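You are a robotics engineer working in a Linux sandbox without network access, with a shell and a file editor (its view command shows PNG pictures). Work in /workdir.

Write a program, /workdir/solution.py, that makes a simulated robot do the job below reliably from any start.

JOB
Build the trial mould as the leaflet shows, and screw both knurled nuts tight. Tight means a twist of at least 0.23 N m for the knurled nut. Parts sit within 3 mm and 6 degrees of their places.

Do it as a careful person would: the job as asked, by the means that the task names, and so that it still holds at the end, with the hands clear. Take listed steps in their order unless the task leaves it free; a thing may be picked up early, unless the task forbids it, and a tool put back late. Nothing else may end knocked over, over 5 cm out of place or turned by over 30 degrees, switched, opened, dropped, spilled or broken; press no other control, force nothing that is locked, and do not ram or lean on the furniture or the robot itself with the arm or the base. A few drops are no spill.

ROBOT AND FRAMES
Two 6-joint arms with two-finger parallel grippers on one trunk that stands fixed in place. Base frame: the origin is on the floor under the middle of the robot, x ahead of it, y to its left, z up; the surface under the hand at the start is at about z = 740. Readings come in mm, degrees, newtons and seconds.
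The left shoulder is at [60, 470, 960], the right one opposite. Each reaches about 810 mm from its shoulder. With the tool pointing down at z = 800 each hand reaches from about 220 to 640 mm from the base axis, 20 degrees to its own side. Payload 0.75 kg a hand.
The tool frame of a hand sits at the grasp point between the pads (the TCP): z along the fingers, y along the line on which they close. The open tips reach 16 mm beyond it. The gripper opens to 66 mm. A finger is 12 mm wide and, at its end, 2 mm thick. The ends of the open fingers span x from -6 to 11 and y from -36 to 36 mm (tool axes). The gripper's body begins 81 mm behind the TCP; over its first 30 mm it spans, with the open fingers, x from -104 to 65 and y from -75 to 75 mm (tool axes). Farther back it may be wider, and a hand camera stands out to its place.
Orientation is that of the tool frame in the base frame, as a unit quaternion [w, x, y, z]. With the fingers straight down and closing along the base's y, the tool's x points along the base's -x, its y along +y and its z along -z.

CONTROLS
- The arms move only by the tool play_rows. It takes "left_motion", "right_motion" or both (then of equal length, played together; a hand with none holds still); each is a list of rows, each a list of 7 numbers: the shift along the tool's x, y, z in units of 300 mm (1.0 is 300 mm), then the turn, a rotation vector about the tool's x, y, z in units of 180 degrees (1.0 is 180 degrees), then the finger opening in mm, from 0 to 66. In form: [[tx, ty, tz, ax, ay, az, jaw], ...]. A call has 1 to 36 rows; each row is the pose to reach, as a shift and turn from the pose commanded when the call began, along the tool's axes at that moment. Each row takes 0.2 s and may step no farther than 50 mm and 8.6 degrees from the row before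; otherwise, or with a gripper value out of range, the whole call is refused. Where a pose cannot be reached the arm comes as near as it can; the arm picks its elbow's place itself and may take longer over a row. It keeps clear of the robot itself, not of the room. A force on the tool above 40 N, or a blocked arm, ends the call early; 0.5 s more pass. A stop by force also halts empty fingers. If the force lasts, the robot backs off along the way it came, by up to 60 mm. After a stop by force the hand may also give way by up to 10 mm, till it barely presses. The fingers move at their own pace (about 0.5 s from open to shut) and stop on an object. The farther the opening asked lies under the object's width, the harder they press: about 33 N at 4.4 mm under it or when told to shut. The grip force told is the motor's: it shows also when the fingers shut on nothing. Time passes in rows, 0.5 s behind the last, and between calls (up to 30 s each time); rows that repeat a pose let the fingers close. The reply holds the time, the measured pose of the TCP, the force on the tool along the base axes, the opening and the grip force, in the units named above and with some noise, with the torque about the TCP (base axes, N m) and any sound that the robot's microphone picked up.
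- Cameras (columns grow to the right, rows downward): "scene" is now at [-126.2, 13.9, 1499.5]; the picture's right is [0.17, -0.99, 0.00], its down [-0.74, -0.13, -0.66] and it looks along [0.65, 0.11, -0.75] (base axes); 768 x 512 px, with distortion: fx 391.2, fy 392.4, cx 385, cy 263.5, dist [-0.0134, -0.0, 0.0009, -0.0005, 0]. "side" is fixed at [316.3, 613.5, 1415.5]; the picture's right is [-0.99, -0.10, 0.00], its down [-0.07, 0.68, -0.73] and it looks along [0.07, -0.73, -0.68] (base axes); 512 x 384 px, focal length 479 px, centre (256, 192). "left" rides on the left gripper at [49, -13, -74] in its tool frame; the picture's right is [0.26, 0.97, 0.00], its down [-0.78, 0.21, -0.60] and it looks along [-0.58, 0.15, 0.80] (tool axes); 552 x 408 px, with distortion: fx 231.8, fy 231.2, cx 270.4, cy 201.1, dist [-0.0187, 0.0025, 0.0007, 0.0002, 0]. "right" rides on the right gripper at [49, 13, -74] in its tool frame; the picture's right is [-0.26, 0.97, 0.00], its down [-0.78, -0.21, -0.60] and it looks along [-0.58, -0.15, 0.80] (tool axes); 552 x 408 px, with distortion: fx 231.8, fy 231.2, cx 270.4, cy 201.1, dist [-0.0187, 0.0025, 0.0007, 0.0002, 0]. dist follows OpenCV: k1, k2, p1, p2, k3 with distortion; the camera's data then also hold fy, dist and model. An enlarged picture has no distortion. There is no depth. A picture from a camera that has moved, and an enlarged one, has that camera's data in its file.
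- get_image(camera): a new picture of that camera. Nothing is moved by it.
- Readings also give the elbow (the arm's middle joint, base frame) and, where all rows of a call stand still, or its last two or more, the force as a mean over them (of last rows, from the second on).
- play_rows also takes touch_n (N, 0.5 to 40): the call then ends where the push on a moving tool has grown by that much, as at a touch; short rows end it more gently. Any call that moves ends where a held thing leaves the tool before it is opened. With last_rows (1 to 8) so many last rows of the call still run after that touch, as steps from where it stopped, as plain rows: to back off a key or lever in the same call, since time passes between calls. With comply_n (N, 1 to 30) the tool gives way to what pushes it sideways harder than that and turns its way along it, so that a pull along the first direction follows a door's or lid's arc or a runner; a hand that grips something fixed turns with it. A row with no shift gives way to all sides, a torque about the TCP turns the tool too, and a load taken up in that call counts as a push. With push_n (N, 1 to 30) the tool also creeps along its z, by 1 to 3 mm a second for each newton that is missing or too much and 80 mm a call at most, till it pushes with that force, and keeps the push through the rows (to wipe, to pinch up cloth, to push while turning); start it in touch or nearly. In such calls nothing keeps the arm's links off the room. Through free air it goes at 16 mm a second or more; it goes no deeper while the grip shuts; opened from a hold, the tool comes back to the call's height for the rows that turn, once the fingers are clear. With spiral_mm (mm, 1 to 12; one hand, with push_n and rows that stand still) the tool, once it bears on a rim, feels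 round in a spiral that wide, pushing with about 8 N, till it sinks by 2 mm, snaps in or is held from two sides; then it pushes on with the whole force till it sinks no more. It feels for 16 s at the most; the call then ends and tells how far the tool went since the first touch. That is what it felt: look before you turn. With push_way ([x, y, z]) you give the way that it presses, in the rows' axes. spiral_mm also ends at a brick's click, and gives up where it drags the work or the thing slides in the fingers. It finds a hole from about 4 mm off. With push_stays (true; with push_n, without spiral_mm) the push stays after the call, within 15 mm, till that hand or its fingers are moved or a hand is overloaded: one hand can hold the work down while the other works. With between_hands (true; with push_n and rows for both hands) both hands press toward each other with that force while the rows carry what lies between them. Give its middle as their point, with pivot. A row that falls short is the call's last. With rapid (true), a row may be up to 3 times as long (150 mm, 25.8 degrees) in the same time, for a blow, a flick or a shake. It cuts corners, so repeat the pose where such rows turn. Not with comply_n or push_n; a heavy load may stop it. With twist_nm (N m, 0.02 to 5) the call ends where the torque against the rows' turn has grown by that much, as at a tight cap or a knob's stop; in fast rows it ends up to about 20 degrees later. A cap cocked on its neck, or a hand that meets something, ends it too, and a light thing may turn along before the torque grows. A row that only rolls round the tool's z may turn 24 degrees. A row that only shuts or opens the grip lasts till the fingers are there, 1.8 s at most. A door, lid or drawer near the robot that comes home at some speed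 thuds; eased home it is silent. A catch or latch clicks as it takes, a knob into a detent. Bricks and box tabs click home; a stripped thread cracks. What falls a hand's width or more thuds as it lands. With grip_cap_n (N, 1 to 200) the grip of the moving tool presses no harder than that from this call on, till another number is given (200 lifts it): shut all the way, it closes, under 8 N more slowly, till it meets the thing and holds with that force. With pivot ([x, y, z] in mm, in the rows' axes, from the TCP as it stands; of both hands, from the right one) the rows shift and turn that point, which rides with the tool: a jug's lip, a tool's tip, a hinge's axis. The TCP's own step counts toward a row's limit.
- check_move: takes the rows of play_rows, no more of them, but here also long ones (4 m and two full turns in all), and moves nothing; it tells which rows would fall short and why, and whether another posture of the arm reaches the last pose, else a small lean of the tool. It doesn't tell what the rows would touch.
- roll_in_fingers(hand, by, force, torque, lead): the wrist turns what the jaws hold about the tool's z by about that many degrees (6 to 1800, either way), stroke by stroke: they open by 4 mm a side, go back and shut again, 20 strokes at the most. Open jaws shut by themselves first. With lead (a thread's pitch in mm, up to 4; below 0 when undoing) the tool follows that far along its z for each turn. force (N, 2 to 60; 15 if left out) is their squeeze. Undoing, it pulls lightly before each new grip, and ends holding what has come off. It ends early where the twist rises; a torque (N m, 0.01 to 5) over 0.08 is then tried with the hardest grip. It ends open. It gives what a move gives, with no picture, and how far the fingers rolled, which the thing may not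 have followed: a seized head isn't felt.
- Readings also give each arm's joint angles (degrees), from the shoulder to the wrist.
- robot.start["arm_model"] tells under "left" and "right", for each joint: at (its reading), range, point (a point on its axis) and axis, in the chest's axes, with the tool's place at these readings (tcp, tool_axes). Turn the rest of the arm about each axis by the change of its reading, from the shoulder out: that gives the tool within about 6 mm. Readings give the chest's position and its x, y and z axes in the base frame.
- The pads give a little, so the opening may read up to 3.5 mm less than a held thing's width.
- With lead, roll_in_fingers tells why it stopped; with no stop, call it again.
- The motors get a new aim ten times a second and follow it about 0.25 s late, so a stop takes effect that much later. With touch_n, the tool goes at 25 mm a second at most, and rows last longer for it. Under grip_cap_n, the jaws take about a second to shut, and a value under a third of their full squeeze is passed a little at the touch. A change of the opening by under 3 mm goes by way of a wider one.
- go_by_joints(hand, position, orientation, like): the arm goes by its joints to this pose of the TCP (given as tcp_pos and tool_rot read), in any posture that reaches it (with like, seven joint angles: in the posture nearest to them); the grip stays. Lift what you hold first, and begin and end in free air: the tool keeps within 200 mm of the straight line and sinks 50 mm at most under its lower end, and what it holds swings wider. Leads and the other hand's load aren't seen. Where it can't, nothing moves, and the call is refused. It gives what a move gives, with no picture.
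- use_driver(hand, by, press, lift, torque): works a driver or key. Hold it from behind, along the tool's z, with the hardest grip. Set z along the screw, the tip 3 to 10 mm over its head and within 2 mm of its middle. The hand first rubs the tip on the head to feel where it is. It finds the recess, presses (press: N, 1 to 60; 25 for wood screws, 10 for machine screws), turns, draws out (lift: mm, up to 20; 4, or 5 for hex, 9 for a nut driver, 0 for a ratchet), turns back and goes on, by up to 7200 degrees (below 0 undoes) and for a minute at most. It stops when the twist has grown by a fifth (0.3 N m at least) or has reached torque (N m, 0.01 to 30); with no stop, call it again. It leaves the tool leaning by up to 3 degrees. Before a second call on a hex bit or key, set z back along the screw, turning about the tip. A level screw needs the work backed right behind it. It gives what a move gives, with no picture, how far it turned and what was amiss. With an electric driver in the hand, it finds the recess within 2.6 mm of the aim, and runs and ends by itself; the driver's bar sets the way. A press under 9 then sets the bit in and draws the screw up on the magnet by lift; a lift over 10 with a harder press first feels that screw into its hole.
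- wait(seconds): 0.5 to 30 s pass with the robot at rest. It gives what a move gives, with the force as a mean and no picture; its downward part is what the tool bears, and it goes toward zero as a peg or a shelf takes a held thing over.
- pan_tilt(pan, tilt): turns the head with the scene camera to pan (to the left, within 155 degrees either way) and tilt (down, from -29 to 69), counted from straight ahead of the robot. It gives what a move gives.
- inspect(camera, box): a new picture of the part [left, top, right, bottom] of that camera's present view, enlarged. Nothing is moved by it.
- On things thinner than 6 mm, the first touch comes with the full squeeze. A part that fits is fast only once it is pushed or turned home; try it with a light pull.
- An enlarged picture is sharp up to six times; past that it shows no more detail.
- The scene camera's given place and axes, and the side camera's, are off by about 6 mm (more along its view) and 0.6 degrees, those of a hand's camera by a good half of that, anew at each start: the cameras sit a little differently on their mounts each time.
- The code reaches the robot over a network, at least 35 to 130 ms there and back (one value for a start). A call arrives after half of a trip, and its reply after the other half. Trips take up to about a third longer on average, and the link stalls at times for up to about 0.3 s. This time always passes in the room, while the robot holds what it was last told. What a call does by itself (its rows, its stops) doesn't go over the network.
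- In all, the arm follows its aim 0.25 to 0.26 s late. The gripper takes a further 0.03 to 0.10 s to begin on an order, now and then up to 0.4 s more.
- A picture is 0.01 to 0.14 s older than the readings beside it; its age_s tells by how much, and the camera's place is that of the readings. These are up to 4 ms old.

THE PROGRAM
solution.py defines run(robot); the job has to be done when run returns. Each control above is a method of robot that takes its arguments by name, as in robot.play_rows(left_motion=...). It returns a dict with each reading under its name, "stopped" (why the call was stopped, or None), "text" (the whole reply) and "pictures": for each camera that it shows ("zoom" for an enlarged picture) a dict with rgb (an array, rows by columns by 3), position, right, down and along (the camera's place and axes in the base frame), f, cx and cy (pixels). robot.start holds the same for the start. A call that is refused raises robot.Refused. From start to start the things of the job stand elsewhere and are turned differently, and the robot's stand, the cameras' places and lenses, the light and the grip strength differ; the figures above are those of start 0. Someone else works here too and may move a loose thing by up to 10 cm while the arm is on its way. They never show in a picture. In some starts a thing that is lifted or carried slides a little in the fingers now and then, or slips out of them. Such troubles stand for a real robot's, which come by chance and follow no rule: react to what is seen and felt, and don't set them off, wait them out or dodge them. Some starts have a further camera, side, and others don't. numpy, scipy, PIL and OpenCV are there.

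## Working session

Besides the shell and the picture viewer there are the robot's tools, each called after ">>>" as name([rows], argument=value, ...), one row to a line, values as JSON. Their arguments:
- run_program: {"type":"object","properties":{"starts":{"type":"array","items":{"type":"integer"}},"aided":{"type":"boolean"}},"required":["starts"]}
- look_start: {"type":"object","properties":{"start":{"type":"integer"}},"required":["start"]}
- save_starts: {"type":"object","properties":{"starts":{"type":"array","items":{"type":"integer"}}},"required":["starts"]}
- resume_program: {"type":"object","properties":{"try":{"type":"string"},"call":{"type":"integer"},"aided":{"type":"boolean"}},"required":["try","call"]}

Start 0 reads:
time: 0.0
left_tcp_pos: [336.7, 107.2, 1046.1]
left_tool_rot: [-0.007, 0.002, 1.0, 0.01]
left_ft_force: [0.0, -0.6, -0.3]
left_wrist_torque: [-0.02, 0.0, -0.01]
left_gripper_width: 65.9
left_gripper_force: 0.1
left_joint angles: [52.7, 20.8, 0.0, 64.2, 0.0, 96.4, 52.5]
left_elbow: [157.3, 342.0, 1214.5]
right_tcp_pos: [387.1, -222.6, 987.3]
right_tool_rot: [-0.008, -0.002, 1.0, -0.006]
right_ft_force: [1.1, -0.4, -0.8]
right_wrist_torque: [-0.01, -0.04, 0.03]
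right_gripper_width: 65.9
right_gripper_force: 0.1
right_joint angles: [37.1, 11.7, 0.0, 88.8, 0.0, 80.7, 36.9]
right_elbow: [157.4, -395.6, 1241.3]
chest position: [0.1, 0.0, 960.0]
chest axes: [[1.0, 0.0, 0.0], [0.0, 1.0, 0.0], [0.0, 0.0, 1.0]]
head pan, tilt: [9.8, 48.7]
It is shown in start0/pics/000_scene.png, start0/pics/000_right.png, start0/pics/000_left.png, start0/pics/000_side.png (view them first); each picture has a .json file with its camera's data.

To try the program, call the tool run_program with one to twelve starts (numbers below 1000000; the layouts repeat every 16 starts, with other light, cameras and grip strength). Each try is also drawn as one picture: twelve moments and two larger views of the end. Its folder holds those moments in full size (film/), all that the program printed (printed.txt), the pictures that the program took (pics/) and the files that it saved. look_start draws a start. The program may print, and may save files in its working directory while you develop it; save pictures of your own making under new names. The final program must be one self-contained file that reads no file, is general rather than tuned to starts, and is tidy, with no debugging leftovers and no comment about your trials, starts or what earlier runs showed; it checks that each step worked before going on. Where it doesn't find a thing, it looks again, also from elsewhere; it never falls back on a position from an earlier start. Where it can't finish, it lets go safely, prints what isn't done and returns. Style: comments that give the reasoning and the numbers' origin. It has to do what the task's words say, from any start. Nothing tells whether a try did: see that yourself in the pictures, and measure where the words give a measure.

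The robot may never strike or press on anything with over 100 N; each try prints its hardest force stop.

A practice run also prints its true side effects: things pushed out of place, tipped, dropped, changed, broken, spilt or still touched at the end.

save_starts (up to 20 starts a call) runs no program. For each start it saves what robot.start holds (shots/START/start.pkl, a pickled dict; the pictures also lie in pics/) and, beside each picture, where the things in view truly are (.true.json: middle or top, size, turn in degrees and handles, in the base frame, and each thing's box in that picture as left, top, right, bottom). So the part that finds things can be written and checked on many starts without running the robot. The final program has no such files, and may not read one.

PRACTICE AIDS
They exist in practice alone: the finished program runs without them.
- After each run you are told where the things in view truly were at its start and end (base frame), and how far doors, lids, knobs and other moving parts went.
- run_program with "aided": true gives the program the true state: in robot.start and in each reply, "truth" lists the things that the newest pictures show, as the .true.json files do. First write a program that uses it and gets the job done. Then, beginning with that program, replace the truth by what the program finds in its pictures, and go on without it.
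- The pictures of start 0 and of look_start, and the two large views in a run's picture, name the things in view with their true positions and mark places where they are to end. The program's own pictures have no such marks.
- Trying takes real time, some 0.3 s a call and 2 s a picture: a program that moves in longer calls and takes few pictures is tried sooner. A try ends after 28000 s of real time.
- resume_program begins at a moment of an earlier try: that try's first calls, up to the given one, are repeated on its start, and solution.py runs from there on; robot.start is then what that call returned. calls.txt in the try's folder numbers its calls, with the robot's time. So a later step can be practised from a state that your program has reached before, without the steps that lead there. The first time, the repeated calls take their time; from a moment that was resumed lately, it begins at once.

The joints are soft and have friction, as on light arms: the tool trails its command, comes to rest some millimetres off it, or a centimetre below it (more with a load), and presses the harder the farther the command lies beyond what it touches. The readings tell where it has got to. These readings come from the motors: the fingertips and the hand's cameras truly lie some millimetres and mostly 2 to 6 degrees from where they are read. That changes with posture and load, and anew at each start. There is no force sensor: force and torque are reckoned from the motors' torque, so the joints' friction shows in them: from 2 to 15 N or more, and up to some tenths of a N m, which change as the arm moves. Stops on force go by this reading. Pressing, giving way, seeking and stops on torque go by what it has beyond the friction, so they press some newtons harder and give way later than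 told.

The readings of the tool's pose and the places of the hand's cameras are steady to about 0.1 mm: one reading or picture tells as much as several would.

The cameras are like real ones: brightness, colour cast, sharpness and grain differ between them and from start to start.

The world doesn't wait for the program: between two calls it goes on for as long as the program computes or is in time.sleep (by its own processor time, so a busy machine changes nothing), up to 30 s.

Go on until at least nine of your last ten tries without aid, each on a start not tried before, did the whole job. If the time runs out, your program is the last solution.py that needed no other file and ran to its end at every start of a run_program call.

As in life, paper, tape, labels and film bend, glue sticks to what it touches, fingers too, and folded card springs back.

```bash
cd /workdir; ls -laR . | head -50; nproc; free -g; python3 -V; for f in start0/pics/*.json; do echo $f; cat $f; echo; done
```

```text
.:
total 16
drwxr-xr-x  4 agent agent 4096 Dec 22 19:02 .
drwxr-xr-x 22 root  root  4096 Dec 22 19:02 ..
drwxr-xr-x  2 agent agent 4096 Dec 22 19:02 pics
drwxr-xr-x  3 agent agent 4096 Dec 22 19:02 start0

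./pics:
total 8
drwxr-xr-x 2 agent agent 4096 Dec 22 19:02 .
drwxr-xr-x 4 agent agent 4096 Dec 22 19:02 ..

./start0:
total 12
drwxr-xr-x 3 agent agent 4096 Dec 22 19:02 .
drwxr-xr-x 4 agent agent 4096 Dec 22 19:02 ..
drwxr-xr-x 2 agent agent 4096 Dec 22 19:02 pics

./start0/pics:
total 1396
drwxr-xr-x 2 agent agent   4096 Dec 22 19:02 .
drwxr-xr-x 3 agent agent   4096 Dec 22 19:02 ..
-rw-r--r-- 1 agent agent    273 Jan  1  1970 000_left.json
-rw-r--r-- 1 agent agent 304197 Jan  1  1970 000_left.png
-rw-r--r-- 1 agent agent    276 Jan  1  1970 000_right.json
-rw-r--r-- 1 agent agent 288351 Jan  1  1970 000_right.png
-rw-r--r-- 1 agent agent    270 Jan  1  1970 000_scene.json
-rw-r--r-- 1 agent agent 497688 Jan  1  1970 000_scene.png
-rw-r--r-- 1 agent agent    197 Jan  1  1970 000_side.json
-rw-r--r-- 1 agent agent 304351 Jan  1  1970 000_side.png
2
               total        used        free      shared  buff/cache   available
Mem:               3           0           3           0           0           3
Swap:              0           0           0
Python 3.13.15
start0/pics/000_left.json
{"position": [288.2, 93.4, 1121.0], "right": [-0.2522, 0.9674, 0.0214], "down": [0.7838, 0.1912, 0.5909], "along": [0.5675, 0.1658, -0.8065], "f": 231.8, "cx": 270.4, "cy": 201.1, "fy": 231.2, "dist": [-0.0187, 0.0025, 0.0007, 0.0002, 0], "model": "radial", "age_s": 0.026}
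start0/pics/000_right.json
{"position": [339.6, -209.5, 1062.0], "right": [0.254, 0.9671, -0.0159], "down": [0.7847, -0.1964, 0.5879], "along": [0.5654, -0.1618, -0.8088], "f": 231.8, "cx": 270.4, "cy": 201.1, "fy": 231.2, "dist": [-0.0187, 0.0025, 0.0007, 0.0002, 0], "model": "radial", "age_s": 0.031}
start0/pics/000_scene.json
{"position": [-126.2, 13.9, 1499.5], "right": [0.1696, -0.9855, 0.0], "down": [-0.74, -0.1274, -0.6605], "along": [0.6509, 0.112, -0.7509], "f": 391.2, "cx": 385.0, "cy": 263.5, "fy": 392.4, "dist": [-0.0134, -0.0, 0.0009, -0.0005, 0], "model": "radial", "age_s": 0.019}
start0/pics/000_side.json
{"position": [316.3, 613.5, 1415.5], "right": [-0.9949, -0.1007, 0.0], "down": [-0.0684, 0.6758, -0.7339], "along": [0.0739, -0.7302, -0.6792], "f": 479.2, "cx": 256.0, "cy": 192.0, "age_s": 0.057}
```

View /workdir/start0/pics/000_scene.png

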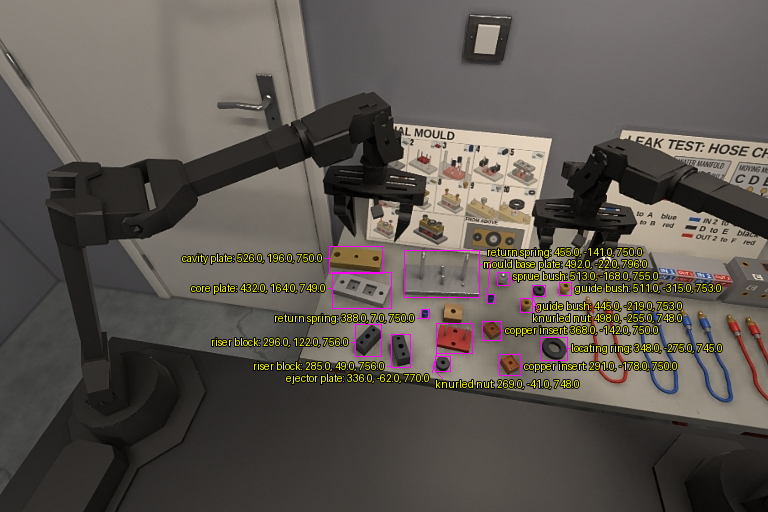

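View /workdir/start0/pics/000_right.png

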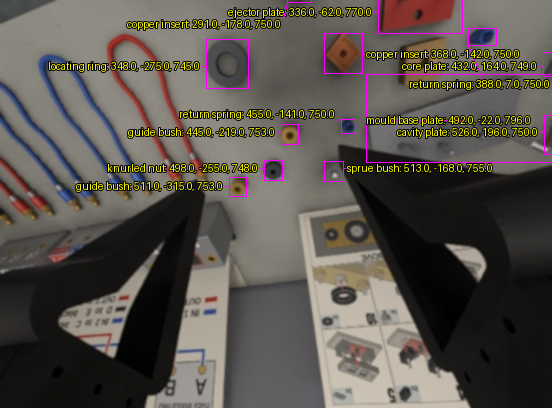

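View /workdir/start0/pics/000_left.png

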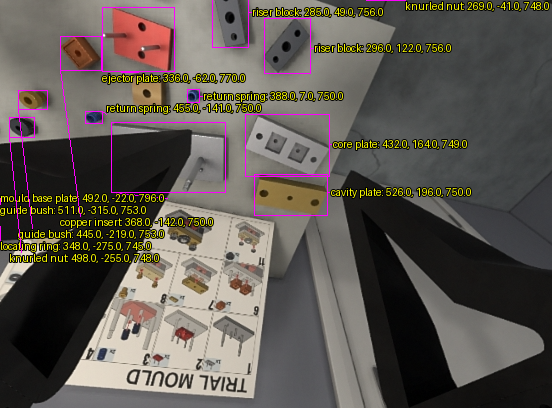

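View /workdir/start0/pics/000_side.png

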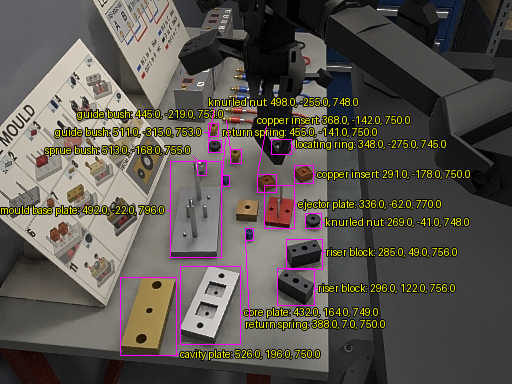

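>>> save_starts(starts=[0,1,2,3,4,5,6,7,8,9,10,11,12,13,14,15])

```text
shots/0: start.pkl, pics/000_scene.true.json, pics/000_right.true.json, pics/000_left.true.json, pics/000_side.true.json
shots/1: start.pkl, pics/000_scene.true.json, pics/000_right.true.json, pics/000_left.true.json, pics/000_side.true.json
shots/2: start.pkl, pics/000_scene.true.json, pics/000_right.true.json, pics/000_left.true.json, pics/000_side.true.json
shots/3: start.pkl, pics/000_scene.true.json, pics/000_right.true.json, pics/000_left.true.json, pics/000_side.true.json
shots/4: start.pkl, pics/000_scene.true.json, pics/000_right.true.json, pics/000_left.true.json, pics/000_side.true.json
shots/5: start.pkl, pics/000_scene.true.json, pics/000_right.true.json, pics/000_left.true.json, pics/000_side.true.json
shots/6: start.pkl, pics/000_scene.true.json, pics/000_right.true.json, pics/000_left.true.json, pics/000_side.true.json
shots/7: start.pkl, pics/000_scene.true.json, pics/000_right.true.json, pics/000_left.true.json, pics/000_side.true.json
shots/8: start.pkl, pics/000_scene.true.json, pics/000_right.true.json, pics/000_left.true.json, pics/000_side.true.json
shots/9: start.pkl, pics/000_scene.true.json, pics/000_right.true.json, pics/000_left.true.json, pics/000_side.true.json
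shots/10: start.pkl, pics/000_scene.true.json, pics/000_right.true.json, pics/000_left.true.json, pics/000_side.true.json
shots/11: start.pkl, pics/000_scene.true.json, pics/000_right.true.json, pics/000_left.true.json, pics/000_side.true.json
shots/12: start.pkl, pics/000_scene.true.json, pics/000_right.true.json, pics/000_left.true.json, pics/000_side.true.json
shots/13: start.pkl, pics/000_scene.true.json, pics/000_right.true.json, pics/000_left.true.json, pics/000_side.true.json
shots/14: start.pkl, pics/000_scene.true.json, pics/000_right.true.json, pics/000_left.true.json, pics/000_side.true.json
shots/15: start.pkl, pics/000_scene.true.json, pics/000_right.true.json, pics/000_left.true.json, pics/000_side.true.json
```

```bash
cd /workdir; ls shots/0 shots/0/pics; cat shots/0/pics/000_scene.true.json; python3 -c "
import pickle
d=pickle.load(open('shots/0/start.pkl','rb'))
for k,v in d.items():
    if k=='pictures':
        for c,p in v.items(): print(c,{a:(b.shape if a=='rgb' else b) for a,b in p.items()})
    else: print(k,':',v)
"; pip list 2>/dev/null
```

```text
shots/0:
pics
start.pkl

shots/0/pics:
000_left.json
000_left.png
000_left.true.json
000_right.json
000_right.png
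000_right.true.json
000_scene.json
000_scene.png
000_scene.true.json
000_side.json
000_side.png
000_side.true.json
{"time_s": 0.0, "things": [{"name": "mould base plate", "centre": [492.0, -22.0, 796.0], "size": [176.0, 84.0, 111.0], "yaw": -83.0, "tilt": 0, "foot_top_z": [740.0, 851.0], "box": [404, 250, 479, 297]}, {"name": "ejector plate", "centre": [336.0, -62.0, 770.0], "size": [70.0, 50.0, 60.0], "yaw": -94.0, "tilt": 0, "foot_top_z": [740.0, 799.0], "box": [436, 323, 472, 353]}, {"name": "core plate", "centre": [432.0, 164.0, 749.0], "size": [128.0, 56.0, 18.0], "yaw": -100.0, "tilt": 0, "foot_top_z": [740.0, 758.0], "box": [332, 272, 391, 308]}, {"name": "cavity plate", "centre": [526.0, 196.0, 750.0], "size": [128.0, 56.0, 20.0], "yaw": 91.0, "tilt": 0, "foot_top_z": [740.0, 760.0], "box": [329, 246, 382, 273]}, {"name": "riser block", "centre": [296.0, 122.0, 756.0], "size": [26.0, 56.0, 32.0], "yaw": -120.0, "tilt": 0, "foot_top_z": [740.0, 772.0], "box": [355, 324, 381, 356]}, {"name": "return spring", "centre": [455.0, -141.0, 750.0], "size": [15.0, 14.0, 19.0], "yaw": -136.0, "tilt": 0, "foot_top_z": [740.0, 759.0], "box": [487, 294, 494, 303]}, {"name": "copper insert", "centre": [291.0, -178.0, 750.0], "size": [26.0, 30.0, 20.0], "yaw": -56.0, "tilt": 0, "foot_top_z": [740.0, 760.0], "box": [499, 354, 520, 375]}, {"name": "guide bush", "centre": [511.0, -315.0, 753.0], "size": [24.0, 24.0, 26.0], "yaw": -64.0, "tilt": 0, "foot_top_z": [740.0, 766.0], "box": [559, 282, 571, 295]}, {"name": "riser block", "centre": [285.0, 49.0, 756.0], "size": [26.0, 56.0, 32.0], "yaw": 113.0, "tilt": 0, "foot_top_z": [740.0, 772.0], "box": [391, 334, 410, 367]}, {"name": "return spring", "centre": [388.0, 7.0, 750.0], "size": [15.0, 14.0, 19.0], "yaw": -142.0, "tilt": 0,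 "foot_top_z": [740.0, 759.0], "box": [421, 309, 429, 318]}, {"name": "copper insert", "centre": [368.0, -142.0, 750.0], "size": [26.0, 30.0, 20.0], "yaw": -51.0, "tilt": 0, "foot_top_z": [740.0, 760.0], "box": [482, 321, 501, 340]}, {"name": "guide bush", "centre": [445.0, -219.0, 753.0], "size": [24.0, 24.0, 26.0], "yaw": 61.0, "tilt": 0, "foot_top_z": [740.0, 766.0], "box": [520, 298, 532, 312]}, {"name": "sprue bush", "centre": [513.0, -168.0, 755.0], "size": [24.0, 24.0, 30.0], "yaw": -57.0, "tilt": 0, "foot_top_z": [740.0, 770.0], "box": [497, 272, 509, 285]}, {"name": "locating ring", "centre": [348.0, -275.0, 745.0], "size": [50.0, 50.0, 11.0], "yaw": -61.0, "tilt": 0, "foot_top_z": [740.0, 751.0], "box": [541, 337, 567, 360]}, {"name": "knurled nut", "centre": [269.0, -41.0, 748.0], "size": [28.0, 28.0, 17.0], "yaw": 1.0, "tilt": 0, "foot_top_z": [740.0, 757.0], "box": [435, 356, 450, 371]}, {"name": "knurled nut", "centre": [498.0, -255.0, 748.0], "size": [28.0, 28.0, 17.0], "yaw": 140.0, "tilt": 0, "foot_top_z": [740.0, 757.0], "box": [532, 285, 545, 296]}]}stopped : None
text : time: 0.0
left_tcp_pos: [336.7, 107.2, 1046.1]
left_tool_rot: [-0.007, 0.002, 1.0, 0.01]
left_ft_force: [0.0, -0.6, -0.3]
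left_wrist_torque: [-0.02, 0.0, -0.01]
left_gripper_width: 65.9
left_gripper_force: 0.1
left_joint angles: [52.7, 20.8, 0.0, 64.2, 0.0, 96.4, 52.5]
left_elbow: [157.3, 342.0, 1214.5]
right_tcp_pos: [387.1, -222.6, 987.3]
right_tool_rot: [-0.008, -0.002, 1.0, -0.006]
right_ft_force: [1.1, -0.4, -0.8]
right_wrist_torque: [-0.01, -0.04, 0.03]
right_gripper_width: 65.9
right_gripper_force: 0.1
right_joint angles: [37.1, 11.7, 0.0, 88.8, 0.0, 80.7, 36.9]
right_elbow: [157.4, -395.6, 1241.3]
chest position: [0.1, 0.0, 960.0]
chest axes: [[1.0, 0.0, 0.0], [0.0, 1.0, 0.0], [0.0, 0.0, 1.0]]
head pan, tilt: [9.8, 48.7]
time : 0.0
left_tcp_pos : [336.7, 107.2, 1046.1]
left_tool_rot : [-0.007, 0.002, 1.0, 0.01]
left_ft_force : [0.0, -0.6, -0.3]
left_wrist_torque : [-0.02, 0.0, -0.01]
left_gripper_width : 65.9
left_gripper_force : 0.1
left_joint angles : [52.7, 20.8, 0.0, 64.2, 0.0, 96.4, 52.5]
left_elbow : [157.3, 342.0, 1214.5]
right_tcp_pos : [387.1, -222.6, 987.3]
right_tool_rot : [-0.008, -0.002, 1.0, -0.006]
right_ft_force : [1.1, -0.4, -0.8]
right_wrist_torque : [-0.01, -0.04, 0.03]
right_gripper_width : 65.9
right_gripper_force : 0.1
right_joint angles : [37.1, 11.7, 0.0, 88.8, 0.0, 80.7, 36.9]
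right_elbow : [157.4, -395.6, 1241.3]
chest position : [0.1, 0.0, 960.0]
chest axes : [[1.0, 0.0, 0.0], [0.0, 1.0, 0.0], [0.0, 0.0, 1.0]]
head pan, tilt : [9.8, 48.7]
scene {'position': array([-126.2,   13.9, 1499.5]), 'right': array([ 0.1696, -0.9855,  0.    ]), 'down': array([-0.74  , -0.1274, -0.6605]), 'along': array([ 0.6509,  0.112 , -0.7509]), 'f': 391.2, 'cx': 385.0, 'cy': 263.5, 'fy': 392.4, 'dist': array([-0.0134, -0.    ,  0.0009, -0.0005,  0.    ]), 'model': 'radial', 'age_s': 0.019, 'rgb': (512, 768, 3)}
right {'position': array([ 339.6, -209.5, 1062. ]), 'right': array([ 0.254 ,  0.9671, -0.0159]), 'down': array([ 0.7847, -0.1964,  0.5879]), 'along': array([ 0.5654, -0.1618, -0.8088]), 'f': 231.8, 'cx': 270.4, 'cy': 201.1, 'fy': 231.2, 'dist': array([-0.0187,  0.0025,  0.0007,  0.0002,  0.    ]), 'model': 'radial', 'age_s': 0.031, 'rgb': (408, 552, 3)}
left {'position': array([ 288.2,   93.4, 1121. ]), 'right': array([-0.2522,  0.9674,  0.0214]), 'down': array([0.7838, 0.1912, 0.5909]), 'along': array([ 0.5675,  0.1658, -0.8065]), 'f': 231.8, 'cx': 270.4, 'cy': 201.1, 'fy': 231.2, 'dist': array([-0.0187,  0.0025,  0.0007,  0.0002,  0.    ]), 'model': 'radial', 'age_s': 0.026, 'rgb': (408, 552, 3)}
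side {'position': array([ 316.3,  613.5, 1415.5]), 'right': array([-0.9949, -0.1007,  0.    ]), 'down': array([-0.0684,  0.6758, -0.7339]), 'along': array([ 0.0739, -0.7302, -0.6792]), 'f': 479.2, 'cx': 256.0, 'cy': 192.0, 'age_s': 0.057, 'rgb': (384, 512, 3)}
arm_model : {'left': {'at': [52.67, 20.78, 0.01, 64.16, 0.03, 96.42, 52.46], 'range': [[-175.0, 175.0], [-104.0, 70.0], [0.0, 0.0], [2.0, 178.0], [-175.0, 175.0], [-105.0, 126.0], [-175.0, 175.0]], 'point': [[60.0, 470.0, -48.0], [60.0, 470.0, 0.0], [60.0, 470.0, 0.0], [158.3, 341.1, 259.4], [279.1, 182.7, 277.0], [339.5, 103.5, 285.8], [337.9, 105.4, 181.1]], 'axis': [[0.0, 0.0, -1.0], [0.7952, 0.6064, 0.0], [0.0, 0.0, 0.0], [0.7952, 0.6064, 0.0], [-0.604, 0.7921, -0.0882], [0.7952, 0.6063, -0.0005], [0.0147, -0.0185, 0.9997]], 'slides': [False, False, False, False, False, False, False], 'tcp': [336.6, 107.2, 86.1], 'tool_axes': [[-0.9999, 0.0028, 0.014], [0.003, 0.9998, 0.0185], [-0.0139, 0.0185, -0.9997]]}, 'right': {'at': [37.12, 11.72, 0.0, 88.77, -0.01, 80.74, 36.89], 'range': [[-175.0, 175.0], [-104.0, 70.0], [0.0, 0.0], [2.0, 178.0], [-175.0, 175.0], [-105.0, 126.0], [-175.0, 175.0]], 'point': [[60.0, -470.0, -48.1], [60.0, -470.0, 0.0], [60.0, -470.0, 0.0], [155.1, -398.0, 281.7], [311.9, -279.4, 245.2], [390.3, -220.0, 227.0], [388.5, -221.4, 122.3]], 'axis': [[0.0, 0.0, 1.0], [-0.6035, 0.7974, 0.0], [0.0, 0.0, 0.0], [-0.6035, 0.7974, 0.0], [0.7841, 0.5934, -0.182], [-0.6035, 0.7974, -0.0002], [-0.017, -0.0131, -0.9998]], 'slides': [False, False, False, False, False, False, False], 'tcp': [387.0, -222.7, 27.3], 'tool_axes': [[-0.9999, -0.003, 0.0163], [-0.0033, 0.9999, -0.013], [-0.0163, -0.0131, -0.9998]]}}
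```

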